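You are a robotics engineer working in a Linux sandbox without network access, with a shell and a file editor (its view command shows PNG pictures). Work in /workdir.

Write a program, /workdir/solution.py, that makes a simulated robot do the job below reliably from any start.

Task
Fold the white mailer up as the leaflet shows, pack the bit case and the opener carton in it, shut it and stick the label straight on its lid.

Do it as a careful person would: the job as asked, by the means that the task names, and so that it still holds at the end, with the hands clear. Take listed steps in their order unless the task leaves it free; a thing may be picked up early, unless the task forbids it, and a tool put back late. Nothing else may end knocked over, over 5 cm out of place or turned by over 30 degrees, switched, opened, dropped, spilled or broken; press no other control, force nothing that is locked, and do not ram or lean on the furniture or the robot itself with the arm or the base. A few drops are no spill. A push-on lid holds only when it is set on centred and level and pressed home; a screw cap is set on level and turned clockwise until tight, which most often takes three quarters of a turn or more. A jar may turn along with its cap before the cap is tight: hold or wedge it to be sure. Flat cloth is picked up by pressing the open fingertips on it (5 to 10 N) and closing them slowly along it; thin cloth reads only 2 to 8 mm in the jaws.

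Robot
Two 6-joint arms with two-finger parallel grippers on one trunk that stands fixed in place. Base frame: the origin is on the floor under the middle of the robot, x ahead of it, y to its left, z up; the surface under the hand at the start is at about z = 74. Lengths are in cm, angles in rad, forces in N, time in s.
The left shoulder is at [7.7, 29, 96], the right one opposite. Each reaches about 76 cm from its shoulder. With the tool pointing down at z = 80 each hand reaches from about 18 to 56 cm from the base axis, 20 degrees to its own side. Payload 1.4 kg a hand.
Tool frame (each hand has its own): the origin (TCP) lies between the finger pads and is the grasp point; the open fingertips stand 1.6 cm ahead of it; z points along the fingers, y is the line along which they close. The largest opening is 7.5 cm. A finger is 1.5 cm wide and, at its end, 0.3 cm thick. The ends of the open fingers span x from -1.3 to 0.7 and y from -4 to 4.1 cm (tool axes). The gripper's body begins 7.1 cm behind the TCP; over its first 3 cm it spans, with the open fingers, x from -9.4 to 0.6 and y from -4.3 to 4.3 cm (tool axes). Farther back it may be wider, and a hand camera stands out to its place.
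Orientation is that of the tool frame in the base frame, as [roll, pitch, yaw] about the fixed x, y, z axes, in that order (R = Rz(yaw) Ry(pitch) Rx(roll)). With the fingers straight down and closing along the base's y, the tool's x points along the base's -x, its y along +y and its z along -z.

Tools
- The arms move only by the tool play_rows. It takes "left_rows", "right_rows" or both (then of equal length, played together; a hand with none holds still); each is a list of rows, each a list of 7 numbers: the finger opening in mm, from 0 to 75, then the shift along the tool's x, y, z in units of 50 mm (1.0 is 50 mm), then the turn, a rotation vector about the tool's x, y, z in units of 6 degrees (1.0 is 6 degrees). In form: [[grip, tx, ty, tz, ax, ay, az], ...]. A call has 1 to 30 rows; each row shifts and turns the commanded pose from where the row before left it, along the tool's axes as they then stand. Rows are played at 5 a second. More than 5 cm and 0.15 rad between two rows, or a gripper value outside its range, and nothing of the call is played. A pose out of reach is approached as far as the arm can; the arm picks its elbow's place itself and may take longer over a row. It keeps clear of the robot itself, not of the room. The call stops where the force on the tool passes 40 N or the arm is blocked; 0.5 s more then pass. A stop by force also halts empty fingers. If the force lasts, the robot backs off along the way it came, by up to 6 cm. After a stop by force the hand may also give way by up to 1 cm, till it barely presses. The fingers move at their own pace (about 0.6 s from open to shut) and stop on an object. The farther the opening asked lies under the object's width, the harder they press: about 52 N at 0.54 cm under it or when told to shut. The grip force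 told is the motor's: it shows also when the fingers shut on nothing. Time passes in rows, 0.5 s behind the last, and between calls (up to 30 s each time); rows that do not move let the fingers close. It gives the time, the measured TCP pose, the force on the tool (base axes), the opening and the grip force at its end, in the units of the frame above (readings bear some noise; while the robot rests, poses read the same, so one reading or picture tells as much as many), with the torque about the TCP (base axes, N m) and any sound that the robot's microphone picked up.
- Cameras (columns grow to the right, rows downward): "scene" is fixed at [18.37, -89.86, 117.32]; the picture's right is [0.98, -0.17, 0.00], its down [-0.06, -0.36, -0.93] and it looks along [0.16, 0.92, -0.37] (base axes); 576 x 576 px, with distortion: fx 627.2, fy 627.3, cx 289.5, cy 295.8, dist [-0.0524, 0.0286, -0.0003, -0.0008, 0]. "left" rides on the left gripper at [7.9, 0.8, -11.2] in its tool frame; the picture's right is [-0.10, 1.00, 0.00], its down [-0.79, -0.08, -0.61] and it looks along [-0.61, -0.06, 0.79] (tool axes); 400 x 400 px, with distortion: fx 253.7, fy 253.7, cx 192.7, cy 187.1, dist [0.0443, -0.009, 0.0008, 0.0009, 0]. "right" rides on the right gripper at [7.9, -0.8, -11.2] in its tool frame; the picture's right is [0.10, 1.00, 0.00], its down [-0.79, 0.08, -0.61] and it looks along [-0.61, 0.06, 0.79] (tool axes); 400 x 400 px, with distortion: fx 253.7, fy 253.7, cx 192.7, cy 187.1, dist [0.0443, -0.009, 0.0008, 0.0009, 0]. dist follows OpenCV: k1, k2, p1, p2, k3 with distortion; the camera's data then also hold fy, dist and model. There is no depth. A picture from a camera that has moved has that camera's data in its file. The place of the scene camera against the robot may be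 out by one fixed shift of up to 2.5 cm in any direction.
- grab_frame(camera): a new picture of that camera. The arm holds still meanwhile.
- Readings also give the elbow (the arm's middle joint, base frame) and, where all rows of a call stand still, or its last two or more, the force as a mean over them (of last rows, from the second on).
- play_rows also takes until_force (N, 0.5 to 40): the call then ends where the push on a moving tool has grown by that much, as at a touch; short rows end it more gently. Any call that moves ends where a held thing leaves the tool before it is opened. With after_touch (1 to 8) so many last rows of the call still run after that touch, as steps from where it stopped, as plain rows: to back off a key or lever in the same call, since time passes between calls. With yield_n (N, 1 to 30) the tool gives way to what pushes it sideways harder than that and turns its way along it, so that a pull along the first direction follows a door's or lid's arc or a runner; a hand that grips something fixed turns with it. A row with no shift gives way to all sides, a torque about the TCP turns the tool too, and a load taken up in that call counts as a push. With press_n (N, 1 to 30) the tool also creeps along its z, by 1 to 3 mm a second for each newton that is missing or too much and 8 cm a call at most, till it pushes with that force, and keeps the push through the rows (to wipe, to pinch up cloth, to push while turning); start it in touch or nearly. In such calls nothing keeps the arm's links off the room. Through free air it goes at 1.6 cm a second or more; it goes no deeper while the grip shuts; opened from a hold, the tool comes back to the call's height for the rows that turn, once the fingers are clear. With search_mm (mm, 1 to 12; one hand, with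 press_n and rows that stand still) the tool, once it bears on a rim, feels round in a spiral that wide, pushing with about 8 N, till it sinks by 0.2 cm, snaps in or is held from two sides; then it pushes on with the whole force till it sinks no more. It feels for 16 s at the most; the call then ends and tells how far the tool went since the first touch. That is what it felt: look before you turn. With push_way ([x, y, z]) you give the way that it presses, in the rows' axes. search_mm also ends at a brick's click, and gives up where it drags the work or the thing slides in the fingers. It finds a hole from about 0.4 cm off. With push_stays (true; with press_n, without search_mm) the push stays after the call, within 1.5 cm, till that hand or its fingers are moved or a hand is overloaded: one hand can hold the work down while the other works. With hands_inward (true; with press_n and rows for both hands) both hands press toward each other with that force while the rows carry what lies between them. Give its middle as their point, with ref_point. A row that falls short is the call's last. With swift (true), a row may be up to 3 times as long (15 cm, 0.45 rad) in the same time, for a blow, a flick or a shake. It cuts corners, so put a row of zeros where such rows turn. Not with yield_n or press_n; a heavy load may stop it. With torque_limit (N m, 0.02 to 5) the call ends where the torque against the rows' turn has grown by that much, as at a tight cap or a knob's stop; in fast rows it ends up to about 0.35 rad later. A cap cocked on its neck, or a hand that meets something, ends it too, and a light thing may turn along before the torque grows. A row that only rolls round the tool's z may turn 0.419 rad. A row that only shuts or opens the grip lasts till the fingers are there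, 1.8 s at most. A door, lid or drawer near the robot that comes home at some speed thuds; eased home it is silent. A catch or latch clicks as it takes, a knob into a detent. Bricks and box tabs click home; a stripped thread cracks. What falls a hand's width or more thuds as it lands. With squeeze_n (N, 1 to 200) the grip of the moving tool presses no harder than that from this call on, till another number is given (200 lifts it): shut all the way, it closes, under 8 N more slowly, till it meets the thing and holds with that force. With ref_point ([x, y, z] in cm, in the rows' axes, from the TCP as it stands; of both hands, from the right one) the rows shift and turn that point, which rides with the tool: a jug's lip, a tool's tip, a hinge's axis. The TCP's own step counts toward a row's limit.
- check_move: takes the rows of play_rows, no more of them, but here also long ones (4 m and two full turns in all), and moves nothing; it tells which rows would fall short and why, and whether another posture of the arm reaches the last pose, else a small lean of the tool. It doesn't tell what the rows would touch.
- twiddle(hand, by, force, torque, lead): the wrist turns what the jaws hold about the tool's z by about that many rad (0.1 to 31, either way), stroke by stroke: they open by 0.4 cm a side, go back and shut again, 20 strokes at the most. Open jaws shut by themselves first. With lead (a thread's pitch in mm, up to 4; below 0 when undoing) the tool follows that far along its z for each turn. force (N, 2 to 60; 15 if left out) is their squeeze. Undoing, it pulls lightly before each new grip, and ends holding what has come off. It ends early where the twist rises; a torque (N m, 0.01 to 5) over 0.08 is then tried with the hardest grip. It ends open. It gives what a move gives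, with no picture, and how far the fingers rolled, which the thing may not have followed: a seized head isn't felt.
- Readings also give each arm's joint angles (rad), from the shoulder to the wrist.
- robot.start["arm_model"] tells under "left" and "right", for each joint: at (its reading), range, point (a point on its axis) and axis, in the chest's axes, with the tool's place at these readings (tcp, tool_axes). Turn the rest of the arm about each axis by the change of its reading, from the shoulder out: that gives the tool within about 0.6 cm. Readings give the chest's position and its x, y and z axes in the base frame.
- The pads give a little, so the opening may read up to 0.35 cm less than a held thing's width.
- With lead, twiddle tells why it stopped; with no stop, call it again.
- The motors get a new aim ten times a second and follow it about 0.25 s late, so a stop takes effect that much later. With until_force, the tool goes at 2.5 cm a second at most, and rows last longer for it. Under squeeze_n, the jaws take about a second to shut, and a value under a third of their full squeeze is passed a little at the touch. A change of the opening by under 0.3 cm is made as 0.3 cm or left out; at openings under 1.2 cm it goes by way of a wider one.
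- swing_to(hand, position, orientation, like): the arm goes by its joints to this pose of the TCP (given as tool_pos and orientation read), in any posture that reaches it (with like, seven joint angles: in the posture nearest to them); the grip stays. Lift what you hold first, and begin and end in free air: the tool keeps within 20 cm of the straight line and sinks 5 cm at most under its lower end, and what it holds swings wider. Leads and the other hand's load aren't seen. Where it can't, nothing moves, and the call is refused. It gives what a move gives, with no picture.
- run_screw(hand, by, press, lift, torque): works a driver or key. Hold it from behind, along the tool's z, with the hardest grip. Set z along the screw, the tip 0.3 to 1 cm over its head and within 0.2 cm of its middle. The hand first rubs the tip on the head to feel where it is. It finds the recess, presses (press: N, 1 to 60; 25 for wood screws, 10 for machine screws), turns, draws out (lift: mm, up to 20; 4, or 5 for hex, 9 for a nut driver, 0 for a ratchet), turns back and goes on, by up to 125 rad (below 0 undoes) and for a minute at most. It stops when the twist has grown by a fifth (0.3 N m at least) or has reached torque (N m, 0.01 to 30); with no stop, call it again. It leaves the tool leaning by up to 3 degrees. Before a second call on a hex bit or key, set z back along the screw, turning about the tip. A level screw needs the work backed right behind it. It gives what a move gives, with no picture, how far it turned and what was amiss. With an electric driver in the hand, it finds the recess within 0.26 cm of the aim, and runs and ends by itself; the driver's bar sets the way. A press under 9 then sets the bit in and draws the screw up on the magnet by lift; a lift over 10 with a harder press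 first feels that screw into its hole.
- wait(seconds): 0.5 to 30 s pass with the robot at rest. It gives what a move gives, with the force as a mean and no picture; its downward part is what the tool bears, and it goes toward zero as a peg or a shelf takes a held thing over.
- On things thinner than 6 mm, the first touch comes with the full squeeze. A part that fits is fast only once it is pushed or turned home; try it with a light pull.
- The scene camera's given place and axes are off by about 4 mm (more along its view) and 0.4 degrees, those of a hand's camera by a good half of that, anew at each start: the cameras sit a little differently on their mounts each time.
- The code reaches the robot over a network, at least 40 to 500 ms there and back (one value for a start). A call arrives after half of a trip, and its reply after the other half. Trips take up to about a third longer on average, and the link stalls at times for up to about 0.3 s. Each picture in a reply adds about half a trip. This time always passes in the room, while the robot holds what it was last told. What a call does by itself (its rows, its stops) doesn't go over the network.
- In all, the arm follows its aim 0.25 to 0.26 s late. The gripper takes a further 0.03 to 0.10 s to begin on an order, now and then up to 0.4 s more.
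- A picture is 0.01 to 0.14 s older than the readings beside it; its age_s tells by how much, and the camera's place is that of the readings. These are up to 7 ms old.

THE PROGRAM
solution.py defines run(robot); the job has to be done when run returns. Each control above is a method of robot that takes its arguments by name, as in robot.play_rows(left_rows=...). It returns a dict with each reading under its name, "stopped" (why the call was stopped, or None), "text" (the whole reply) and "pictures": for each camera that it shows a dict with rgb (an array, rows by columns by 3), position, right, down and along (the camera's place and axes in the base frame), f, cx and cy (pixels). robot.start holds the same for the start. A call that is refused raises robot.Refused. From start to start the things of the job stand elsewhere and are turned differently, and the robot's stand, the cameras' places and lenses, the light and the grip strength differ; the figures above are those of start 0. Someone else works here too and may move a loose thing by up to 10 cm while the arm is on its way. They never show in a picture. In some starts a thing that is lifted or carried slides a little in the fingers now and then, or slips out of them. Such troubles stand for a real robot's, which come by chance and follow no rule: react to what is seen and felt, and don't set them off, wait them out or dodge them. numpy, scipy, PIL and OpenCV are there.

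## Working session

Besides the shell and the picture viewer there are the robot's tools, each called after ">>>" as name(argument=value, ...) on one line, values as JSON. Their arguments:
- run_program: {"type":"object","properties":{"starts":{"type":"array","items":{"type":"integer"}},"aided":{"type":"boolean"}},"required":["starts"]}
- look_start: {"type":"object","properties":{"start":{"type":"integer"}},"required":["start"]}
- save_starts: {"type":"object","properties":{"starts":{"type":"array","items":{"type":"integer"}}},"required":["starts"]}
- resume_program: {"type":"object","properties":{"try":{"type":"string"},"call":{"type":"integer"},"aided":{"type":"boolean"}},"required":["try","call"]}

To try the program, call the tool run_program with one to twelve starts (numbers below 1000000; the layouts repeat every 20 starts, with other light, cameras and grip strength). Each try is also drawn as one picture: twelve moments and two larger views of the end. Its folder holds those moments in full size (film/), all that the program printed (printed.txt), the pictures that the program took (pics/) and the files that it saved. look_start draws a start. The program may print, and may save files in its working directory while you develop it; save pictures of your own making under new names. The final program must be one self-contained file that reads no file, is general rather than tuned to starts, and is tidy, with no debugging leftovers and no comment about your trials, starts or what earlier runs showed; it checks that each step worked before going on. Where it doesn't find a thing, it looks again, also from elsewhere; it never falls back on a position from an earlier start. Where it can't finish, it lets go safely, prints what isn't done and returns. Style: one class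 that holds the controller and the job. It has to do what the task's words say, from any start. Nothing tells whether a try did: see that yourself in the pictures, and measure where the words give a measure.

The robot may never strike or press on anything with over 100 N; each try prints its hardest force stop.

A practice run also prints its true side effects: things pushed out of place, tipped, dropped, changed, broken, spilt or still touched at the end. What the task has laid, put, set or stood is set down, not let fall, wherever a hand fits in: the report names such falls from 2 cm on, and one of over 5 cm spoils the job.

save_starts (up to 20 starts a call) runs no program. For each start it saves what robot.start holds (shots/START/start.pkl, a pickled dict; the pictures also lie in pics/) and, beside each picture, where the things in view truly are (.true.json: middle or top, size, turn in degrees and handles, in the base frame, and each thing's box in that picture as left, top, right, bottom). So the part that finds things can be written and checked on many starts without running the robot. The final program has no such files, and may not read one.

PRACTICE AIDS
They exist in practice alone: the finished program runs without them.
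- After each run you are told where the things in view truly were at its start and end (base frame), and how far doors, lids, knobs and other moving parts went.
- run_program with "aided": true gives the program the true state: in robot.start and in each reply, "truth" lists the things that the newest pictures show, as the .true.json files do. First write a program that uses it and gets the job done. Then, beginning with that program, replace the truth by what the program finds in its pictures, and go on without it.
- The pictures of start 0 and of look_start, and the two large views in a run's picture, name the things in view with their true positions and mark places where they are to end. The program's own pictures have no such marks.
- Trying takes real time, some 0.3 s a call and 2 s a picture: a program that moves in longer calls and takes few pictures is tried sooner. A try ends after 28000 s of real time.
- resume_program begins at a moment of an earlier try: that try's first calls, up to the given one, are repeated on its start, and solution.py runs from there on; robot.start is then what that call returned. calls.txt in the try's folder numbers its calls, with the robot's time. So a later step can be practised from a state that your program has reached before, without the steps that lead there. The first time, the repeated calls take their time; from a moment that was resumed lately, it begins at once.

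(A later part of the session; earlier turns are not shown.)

View /workdir/tmp/a.png

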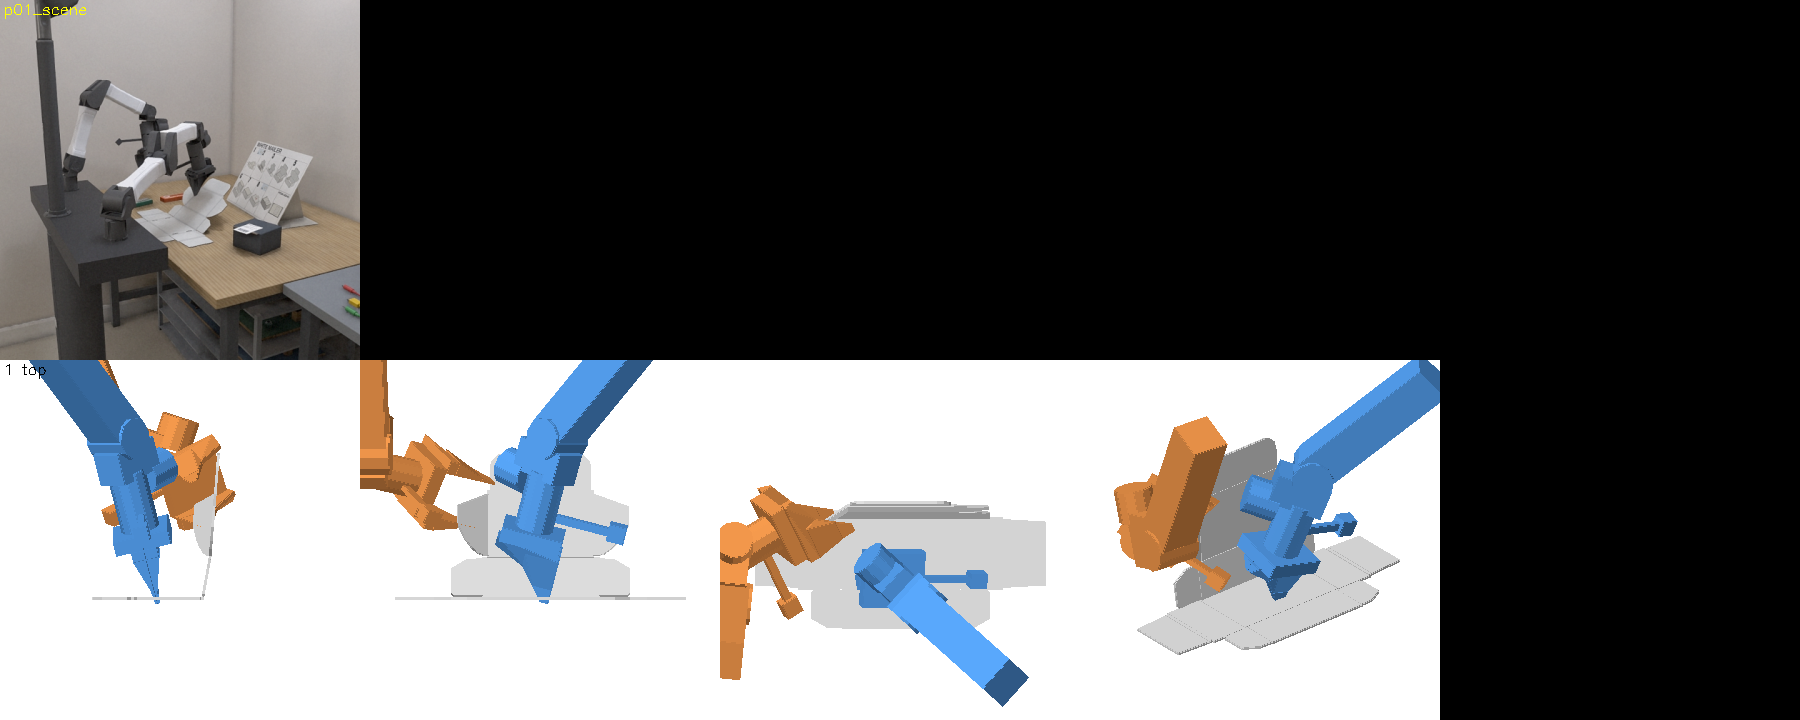

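```bash
cd /workdir; ls; ls dev; cat dev/kin.py dev/base.py
```

```text
crop.sh
dev
last.sh
pics
runs
sheet.sh
shots
solution.py
start0
tmp
__pycache__
base.py
bm.py
cal1.py
cal2.py
cal3.py
cal4.py
cal5.py
cal6.py
edge.py
ex2.py
exp.py
flat.py
geo.py
hm.py
kin.py
lay.py
plan.py
show.py
snaps.py
tmpl.py
vis.py
import numpy as np
from scipy.spatial.transform import Rotation as Rot
def rv(v): return Rot.from_rotvec(v).as_matrix()
def logR(R): return Rot.from_matrix(R).as_rotvec()
def Rx(d): return rv([np.radians(d),0,0])
def Ry(d): return rv([0,np.radians(d),0])
def Rz(d): return rv([0,0,np.radians(d)])
DOWN=np.diag([-1.,1,-1])
IDX=[0,1,3,4,5,6]
def axrot(a,t):
    K=np.array([[0,-a[2],a[1]],[a[2],0,-a[0]],[-a[1],a[0],0]])
    return np.eye(3)+np.sin(t)*K+(1-np.cos(t))*K@K
class Arm:
    def __init__(s,m,chest=(0,0,96.)):
        s.at=np.array(m['at'])[IDX]; s.rng=np.array(m['range'])[IDX]
        s.pt=np.array(m['point'])[IDX]+chest; s.ax=np.array(m['axis'])[IDX]
        s.ax/=np.linalg.norm(s.ax,axis=1)[:,None]
        s.tcp=np.array(m['tcp'])+chest
        u,_,v=np.linalg.svd(np.array(m['tool_axes']).T); s.R=u@v
    def fk(s,q,full=False):
        R=np.eye(3); t=np.zeros(3); P=[];A=[]
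        for i in range(6):
            P.append(R@s.pt[i]+t); A.append(R@s.ax[i])
            Q=axrot(s.ax[i],q[i]-s.at[i])
            t=t+R@(s.pt[i]-Q@s.pt[i]); R=R@Q
        p=R@s.tcp+t
        if full: return p,R@s.R,np.array(P),np.array(A)
        return p,R@s.R
    def jac(s,q):
        p,R,P,A=s.fk(q,True)
        return p,R,np.vstack([np.cross(A,p-P).T,A.T])
    def ik(s,p,R,q0=None,it=60):
        q=np.array(s.at if q0 is None else q0,float)
        W=np.array([1,1,1,20,20,20.])
        for i in range(it):
            pp,RR,J=s.jac(q)
            e=np.r_[p-pp,logR(R@RR.T)]*W
            if np.linalg.norm(e)<1e-3: break
            J=J*W[:,None]
            d=np.linalg.solve(J.T@J+0.5*np.eye(6),J.T@e)
            d*=min(1,0.4/np.abs(d).max())
            q=q+d
        return q,np.linalg.norm(e),np.minimum(q-s.rng[:,0],s.rng[:,1]-q)
SG={'left':1,'right':-1}
LIM=np.array([[-2.583,3.019],[-1.536,2.059],[0.035,3.054],[-1.536,1.536],[0.035,3.107],[-2.059,2.059]])
EX,EY,EZ=np.eye(3)
def afk(h,q,full=False):
    s=SG[h]; B=np.array([6,30.*s,96]); R1=axrot(EZ,-s*q[0]); S=B+R1@[2.,0,0]
    R2=R1@axrot(EY,q[1]); E=S+R2@[0,0,26.4]
    R3=R2@axrot(EY,q[2]-np.pi/2); F=E+R3@[24.5,0,6.]
    R4=R3@axrot(EY,q[3]-np.pi/2); W=F+R4@[0,0,-7.4]
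    R5=R4@axrot(EX,s*(q[4]-np.pi/2)); R=R5@axrot(EZ,s*q[5])@DOWN
    p=W+R@[4.405,0,16.63]
    if full: return p,R,np.array([B,S,E,F,W,W]),np.array([-s*EZ,R1[:,1],R1[:,1],R1[:,1],s*R4[:,0],s*R5[:,2]])
    return p,R
def aik(h,p,R):
    s=SG[h]; W=p-R@[4.405,0,16.63]-[6,30.*s,96]; th=np.arctan2(W[1],W[0])
    M=axrot(EZ,-th)@R@DOWN
    psi=np.arctan2(M[0,2],M[2,2]); a5=np.arcsin(np.clip(-M[1,2],-1,1)); a6=np.arctan2(M[1,0],M[1,1])
    r=np.hypot(W[0],W[1])-2+7.4*np.sin(psi); z=W[2]+7.4*np.cos(psi)
    L2=np.hypot(24.5,6); d=np.hypot(r,z); c=(d*d-26.4**2-L2*L2)/(2*26.4*L2)
    b=np.arccos(np.clip(c,-1,1))
    q2=np.arctan2(r,z)-np.arctan2(L2*np.sin(b),26.4+L2*np.cos(b))
    q3=b-np.arctan2(24.5,6)+np.pi/2
    q=np.array([-s*th,q2,q3,psi-q2-q3+np.pi,s*a5+np.pi/2,s*a6])
    m=min(np.minimum(q-LIM[:,0],LIM[:,1]-q).min(),b-0.25 if c<1 else -0.25-(c-1))
    return q,m
import numpy as np, time, pickle, json, cv2
from kin import *
np.set_printoptions(suppress=True,precision=2,linewidth=200)
H=('left','right')
def pose(r,h):
    return np.array(r[h+'_tool_pos'],float), Rot.from_euler('xyz',r[h+'_orientation']).as_matrix()
def ori(yaw=0,pitch=0,roll=0):
    """fingers down; yaw about vertical, pitch>0 fingers point towards local +x, roll>0 towards local +y"""
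    return Rz(yaw)@Ry(-pitch)@Rx(roll)@DOWN
class Base:
    def __init__(s,robot):
        s.robot=robot; s.r=robot.start
        s.cmd={h:pose(s.r,h) for h in H}
        s.grip={h:75. for h in H}
        st=pickle.load(open('/workdir/shots/0/start.pkl','rb'))
        s.arm={h:Arm(st['arm_model'][h]) for h in H}
        s.truth={}; s.upd(s.r); s.n=0; s.log=[]
    def upd(s,r):
        for t in r.get('truth') or []: s.truth[t['name'].replace('white mailer ','')]=t
    def q(s,h): return np.array(s.r[h+'_joint angles'])[IDX]
    def seg(s,a,b,n):
        w=logR(a[1].T@b[1])
        return [(a[0]+(b[0]-a[0])*i/n,a[1]@rv(w*i/n)) for i in range(1,n+1)]
    def path(s,h,ways,step=2.5,turn=0.12):
        out=[];a=s.cmd[h]
        for b in ways:
            b=(np.array(b[0],float),a[1] if b[1] is None else b[1])
            n=int(max(1,np.ceil(np.linalg.norm(b[0]-a[0])/step-1e-6),np.ceil(np.linalg.norm(logR(a[1].T@b[1]))/turn-1e-6)))
            out+=s.seg(a,b,n); a=b
        return out
    def play(s,paths,grips={},quiet=False,**kw):
        n=max(len(p) for p in paths.values())
        paths={h:list(p)+[p[-1]]*(n-len(p)) for h,p in paths.items()}
        for h,g in grips.items():
            if g is not None: s.grip[h]=g
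        for k in range(0,n,30):
            args={}
            for h,p in paths.items():
                a=s.cmd[h];rows=[]
                for b in p[k:k+30]:
                    rows.append([float(s.grip[h]),*map(float,a[1].T@(b[0]-a[0])/5),*map(float,np.degrees(logR(a[1].T@b[1]))/6)]); a=b
                args[h+'_rows']=rows; s.cmd[h]=a
            s.r=s.robot.play_rows(**args,**kw); s.upd(s.r)
            odd=[l for l in s.r['text'].split('\n') if not l.startswith(('left_','right_','chest','clock')) and 'joints allow' not in l]
            odd=[l[:110] for l in odd if not l.startswith('stops so far') and 'changed by as much' not in l]
            s.log.append((dict(s.cmd),{k:v for k,v in s.r.items() if k not in('pictures','text')})); pickle.dump(s.log,open('calls.pkl','wb'))
            for h in paths:
                p,R=pose(s.r,h)
                if not quiet or odd: print(f"[{s.r['clock']:.1f}] {h} cmd",s.cmd[h][0],'err',p-s.cmd[h][0],'rot',np.degrees(logR(R@s.cmd[h][1].T)).round(1),'F',s.r[h+'_contact_force'],'open',s.r[h+'_opening'],odd or '')
            if s.r['stopped'] or any('out of reach' in l for l in odd):
                for h in paths: s.cmd[h]=pose(s.r,h)
                return False
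        return True
    def go(s,h,p,R=None,g=None,step=2.5,**kw):
        return s.play({h:s.path(h,[(p,R)],step)},{h:g},**kw)
    def rel(s,h,d,**kw): return s.go(h,s.cmd[h][0]+np.array(d,float),**kw)
    def pic(s,c,name=None):
        g=s.robot.grab_frame(camera=c); s.upd(g); P=g['pictures'][c]
        s.n+=1
        pickle.dump(dict(pic=P,cam=c,r={k:v for k,v in s.r.items() if k!='pictures'},truth=s.truth,cmd=s.cmd),open(f'p{s.n:02d}_{name or c}.pkl','wb'))
        return P
    def frame(s):
        m=s.truth['white mailer']; c=np.array(m['centre']); c[2]=74.
        a=m['yaw']+90
        a=(a+90)%180-90
        return c,a
    def angles(s):
        print('   angles',{n:t['now'] for n,t in s.truth.items() if 'now' in t and abs(t['now'])>0.4},s.truth['white mailer']['centre'],s.truth['white mailer']['yaw'],s.truth['white mailer']['tilt'])
```

```bash
cd /workdir; cat dev/exp.py dev/ex2.py solution.py; cat sheet.sh crop.sh last.sh
```

```text
from base import *
import builtins,base
_log=open('log.txt','w')
def log(*a): builtins.print(*a,file=_log,flush=True)
base.print=log
def grav(h,q):
    p,R,P,A=afk(h,q,True)
    ms=[(1.4,(P[1]+P[2])/2,1),(1.0,(P[2]+P[3])/2,2),(0.45,(P[3]+P[4])/2,3),(0.4,P[4]+R@[0,0,2],4),(0.6,P[4]+R@[0.5,0,9],5)]
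    return np.array([sum(np.cross(c-P[j],[0,0,-9.81*m])@A[j] for m,c,k in ms if k>=j)/100 for j in range(6)])
KJ=np.array([200,300,250,30,15,15.])
FR={0:([29.2,-3.4,74],8.6),3:([36.9,-8.0,74],-7.7),11:([37.8,2.7,74],2.8)}
class Exp(Base):
    """poses are fingertip poses in the box frame"""
    def __init__(s,robot,start=0):
        super().__init__(robot); M=pickle.load(open('/workdir/tmp/models.pkl','rb')); s.x={h:M[start,h] for h in H}
        s.c=np.array(FR[start][0],float); s.a=FR[start][1]
        s.tip={h:s.where(h) for h in H}
    def true(s,h,p,R):
        x=s.x[h]; q=aik(h,p,R)[0]; p,R=afk(h,q+x[:6]+x[12:18]*grav(h,q)); c=np.array([35,0,74.]); Q=rv(x[21:24])
        return Q@(p-c)+c+x[18:21],Q@R
    def read(s,h,p,R):
        a,A=p.copy(),R.copy()
        for i in range(4):
            b,B=s.true(h,a,A); a=a+p-b; A=R@B.T@A
        return a,A
    def where(s,h):
        p,R=s.true(h,*pose(s.r,h)); Q=Rz(-s.a)
        return Q@(p+R@[0,0,1.6]-s.c),Q@R
    def tocmd(s,h,p,R,F=None):
        R=Rz(s.a)@R; p,R=s.read(h,s.c+Rz(s.a)@p-R@[0,0,1.6],R)
        if F is None or not np.any(F): return p,R
        q=aik(h,p,R)[0]; _,_,P,A=afk(h,q,True)
        return afk(h,q+np.cross(A,p+R@[0,0,1.6]-P)@(Rz(s.a)@F)/100/KJ)
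    def mk(s,h,ways,step):
        out=[];a=s.tip[h]; f0=a[2] if len(a)>2 else np.zeros(3)
        for b in ways:
            f=np.array(b[2] if len(b)>2 else [0,0,0],float)
            b=(np.array(b[0],float),a[1] if b[1] is None else b[1])
            n=int(max(1,np.ceil(np.linalg.norm(b[0]-a[0])/step-1e-6),np.ceil((np.linalg.norm(logR(a[1].T@b[1]))+0.012*np.linalg.norm(f-f0))/0.11-1e-6),np.ceil(np.linalg.norm(f-f0)/5)))
            out+=[(*w,f0+(f-f0)*(i+1)/n) for i,w in enumerate(s.seg(a,b,n))]; a=(*b,f); f0=f
        s.tip[h]=a; out=[s.tocmd(h,*w) for w in out]
        m=min(aik(h,*w)[1] for w in out)
        if m<0.02: log('!!! reach',h,m,np.degrees(aik(h,*min(out,key=lambda w:aik(h,*w)[1]))[0]))
        return out
    def mv(s,h,*ways,g=None,step=2.5,free=False,**kw):
        if not isinstance(ways[0],tuple): ways=[(ways[0],ways[1] if len(ways)>1 else None)]
        ok=s.play({h:s.mk(h,ways,step)},{h:g},quiet=True,**kw)
        if not ok: s.tip[h]=s.where(h)
        p,R=s.where(h); log(f"[{s.r['clock']:.1f}]",h,'tip',p,'err',p-s.tip[h][0],np.degrees(logR(R@s.tip[h][1].T)).round(),'F',(Rz(-s.a)@s.r[h+'_contact_force']).round(),s.r[h+'_opening'])
        if free:
            p,R=pose(s.r,h); s.cmd[h]=(s.cmd[h][0]+0.6*(p-s.cmd[h][0]),rv(0.6*logR(R@s.cmd[h][1].T))@s.cmd[h][1])
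        return ok
    def d(s,h,d,**kw): return s.mv(h,s.tip[h][0]+np.array(d,float),**kw)
    def angles(s,tag=''):
        m=s.truth['white mailer']
        log('   ',tag,{n.replace('left ','L').replace('right ','R').replace(' wall',''):t['now'] for n,t in s.truth.items() if 'now' in t and abs(t['now'])>0.4},'box',Rz(-s.a)@(m['centre']-s.c),round(m['yaw']+90-s.a),m['tilt'])

    def fin(s,p,R,side,g):
        """tip-centre position that puts the inner edge of the finger on tool side +-y at p"""
        return np.array(p,float)-R@[0,side*g/20,0]
    def hold(s,h,x,y,o,d=0.8,g=0):
        s.mv(h,[x,y,6],o,g=g,free=True)
        s.mv(h,[x,y,1.4],free=True)
        z0=max(abs(o[2,0])*0.6+abs(o[2,1])*(0.2+g/20),0)
        s.mv(h,[x,y,0.26+z0-d],step=0.4)
    def reframe(s):
        m=s.truth['white mailer']; s.c=np.array([*m['centre'][:2],74.])
        if abs(m['yaw']+90-s.a)>0.7: s.a=m['yaw']+90
        s.tip={h:s.where(h) for h in H}
from exp import *
from bm import *
import os
class Count:
    def __init__(s,r): s._r=r; s.n=0; s.start=r.start; s.Refused=r.Refused
    def __getattr__(s,k):
        f=getattr(s._r,k)
        def g(**kw): s.n+=1; return f(**kw)
        return g
class Ex(Exp):
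    def __init__(s,robot,start,frm=None):
        super().__init__(Count(robot),start); s.A={}; s.frm=frm; s.shots=[]
        if frm:
            d=pickle.load(open(f'/workdir/tmp/st_{frm}.pkl','rb')); s.robot.n=d.pop('calls'); s.__dict__.update(d)
    def todo(s,name):
        if s.frm==name: s.frm=None; return True
        if s.frm: return False
        pickle.dump(dict(cmd=s.cmd,grip=s.grip,truth=s.truth,tip=s.tip,c=s.c,a=s.a,calls=s.robot.n),open(f'/workdir/tmp/st_{name}.pkl','wb'))
        log('==',name,os.path.basename(os.getcwd()),'call',s.robot.n); return True
    def ang(s):
        return {k:s.truth[v]['now'] for k,v in NAME.items() if v in s.truth}
    def angles(s,tag=''):
        m=s.truth['white mailer']
        log('   ',tag,' '.join(f'{k}={v:.0f}' for k,v in s.ang().items() if abs(v)>1.4),'| box',Rz(-s.a)@(m['centre']-s.c),round(m['yaw']+90-s.a),m['tilt'])
    def parts(s,h,tip=None):
        p,R=(tip or s.where(h))[:2]; R=Rz(s.a)@R; p=s.c+Rz(s.a)@p-R@[0,0,1.6]
        return [(a-s.c)@Rz(s.a) for a in hand(h,p,R,s.r[h+'_opening'])]
    def snap(s,tag):
        s.angles(tag); s.shots.append((tag,s.ang(),{h:s.parts(h) for h in H})); pickle.dump(s.shots,open('snaps.pkl','wb'))
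    def two(s,W,G={},step=2.5,**kw):
        ok=s.play({h:s.mk(h,w,step) for h,w in W.items()},G,quiet=True,**kw)
        for h in W:
            if not ok: s.tip[h]=s.where(h)
            p,R=s.where(h); log(f"[{s.r['clock']:.1f}]",h,'tip',p,'err',p-s.tip[h][0],'F',Rz(-s.a)@s.r[h+'_contact_force'],s.r[h+'_opening'])
    def low(s,o,g=0): return abs(o[2,0])*0.6+abs(o[2,1])*(0.3+g/20)
    def hold(s,h,x,y,o,d=1.0,g=0,via=()):
        s.mv(h,*via,([x,y,2.0],o),g=g,free=True)
        s.mv(h,[x,y,0.26+s.low(o,g)-d],step=0.6)
    def press(s,h,x,y,o,N=25,via=()):
        s.mv(h,*via,([x,y,2.0],o),g=0,free=True); p=[x,y,0.1+s.low(o,0)]
        s.mv(h,(p,o),(p,o,[0,0,-N]),step=0.7)
    def lift(s,h,edge,u,o,L_,pre,top,g=60):
        edge=np.array([*edge,0.]);u=np.array([*u,0.]); side=np.sign(o[:,1]@u)
        F=lambda p: s.fin(p,o,side,g)-o@[0.6*np.sign(-o[2,0])*min(1,abs(o[2,0])*10),0,0]
        s.mv(h,(F(edge+0.6*u+[0,0,4]),o),(F(edge+0.6*u+[0,0,1.2]),o),g=g,free=True)
        z0=F(edge)[2]
        s.mv(h,F(edge+0.6*u+[0,0,-0.7]),step=0.5)
        z=s.where(h)[0][2]-z0+0.12; log('z',round(z,2))
        s.mv(h,(F(edge+0.6*u+[0,0,z]),None),(F(edge-pre*u+[0,0,z]),None),step=0.5); s.snap('pushed')
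        W=[(F(edge-L_*u+(L_-pre)*(u*np.cos(a))+EZ*np.sin(a)*(L_-pre*0.2)+[0,0,z]),None) for a in np.radians([1.5,3,4.5,6,8,*np.linspace(8,top,7)[1:]])]
        s.mv(h,*W,step=1.2); s.snap('lifted')
        s.d(h,(pre+2.5)*u+[0,0,1.5]); s.angles('released')
import sys; sys.path.insert(0,'/workdir/dev')
from ex2 import *
rad=np.radians
def run(robot):
    b=Ex(robot,11,'lid'); L,R=H
    if b.todo('lid'):
        o=ori(22,0,-68); F=lambda p,o=o:b.fin(p,o,1,75)
        b.mv(L,([17,15,8],None),(F([15.5,16,5]),o),(F([15.5,15,1.5]),o),g=75,free=True)
        b.d(R,[-2,0,4]); b.press(R,-1,0,ori(90,15,-15),via=[([-1,0,6],ori(90,15,-15))])
        b.mv(L,(F([15.5,15,0.3]),o),(F([17,10.3,0.3]),o),step=0.7); b.snap('under')
        def at(a,r=11.5):
            o=Ry(-0.3*a)@ori(22,0,-68); a=rad(a)
            return F([5.4+r*np.cos(a),9.8,r*np.sin(a)+0.3],o),o
        b.mv(L,*[at(x) for x in np.linspace(8,88,12)],step=2); b.snap('top')
        for i in range(3): b.upd(b.robot.wait(seconds=1.5)); b.angles('wait')
        b.mv(L,*[at(x) for x in np.linspace(88,25,6)],step=2); b.angles('   rel')
        b.d(L,[-3,8,1],free=True); b.snap('out')
        b.d(R,[0,0,5]); b.reframe()
    if b.todo('tip'):
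        s=b.ang()['back']; o=ori(0,15,0)
        arc=lambda a,r=11:[5.4+r*np.cos(rad(a))-0.6*np.sin(rad(a)),0,r*np.sin(rad(a))+0.6]
        b.mv(L,[0,24,16],ori(0,0,-20),free=True)
        b.mv(R,([0,0,11],None),(arc(s+20),o),free=True); b.snap('pre')
        b.mv(R,*[(arc(a),o) for a in np.linspace(s+20,5,8)],step=1.5); b.snap('tipped'); b.pic('scene')
        b.mv(R,([16,0,12],None),([8,-22,18],ori(0,0,15)),free=True); b.pic(R); b.pic(L); b.snap('free')
    b.todo('front')
#!/bin/bash
# sheet.sh [snap indices]
cd /workdir; d=$(./last.sh); python3 dev/show.py 5 360 1.3 $d/p*.pkl
if [ $# -gt 0 ]; then python3 dev/snaps.py $d "$@" | sed 's/np.float64//g'; python3 -c "
import cv2,numpy as np
a=cv2.imread('tmp/a.png');b=cv2.imread('tmp/b.png');w=max(a.shape[1],b.shape[1])
cv2.imwrite('tmp/a.png',np.vstack([cv2.copyMakeBorder(i,0,0,0,w-i.shape[1],0) for i in (a,b)]))"; fi
#!/bin/bash
# crop.sh y0 y1 x0 x1 zoom cols
cd /workdir; python3 - <<EOT
import pickle,glob,cv2,numpy as np
ims=[cv2.resize(cv2.rotate(pickle.load(open(f,'rb'))['pic']['rgb'][:,:,::-1].copy(),cv2.ROTATE_180)[$1:$2,$3:$4],None,fx=$5,fy=$5,interpolation=cv2.INTER_CUBIC) for f in sorted(glob.glob('$(./last.sh)/p[0-9]*.pkl'))]
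ims=[(255*(i/255.)**0.65).astype(np.uint8) for i in ims]
while len(ims)%$6: ims.append(0*ims[0])
cv2.imwrite('tmp/a.png',np.vstack([np.hstack(ims[i:i+$6]) for i in range(0,len(ims),$6)]))
EOT
#!/bin/bash
ls -d /workdir/runs/* | sort | tail -1
```

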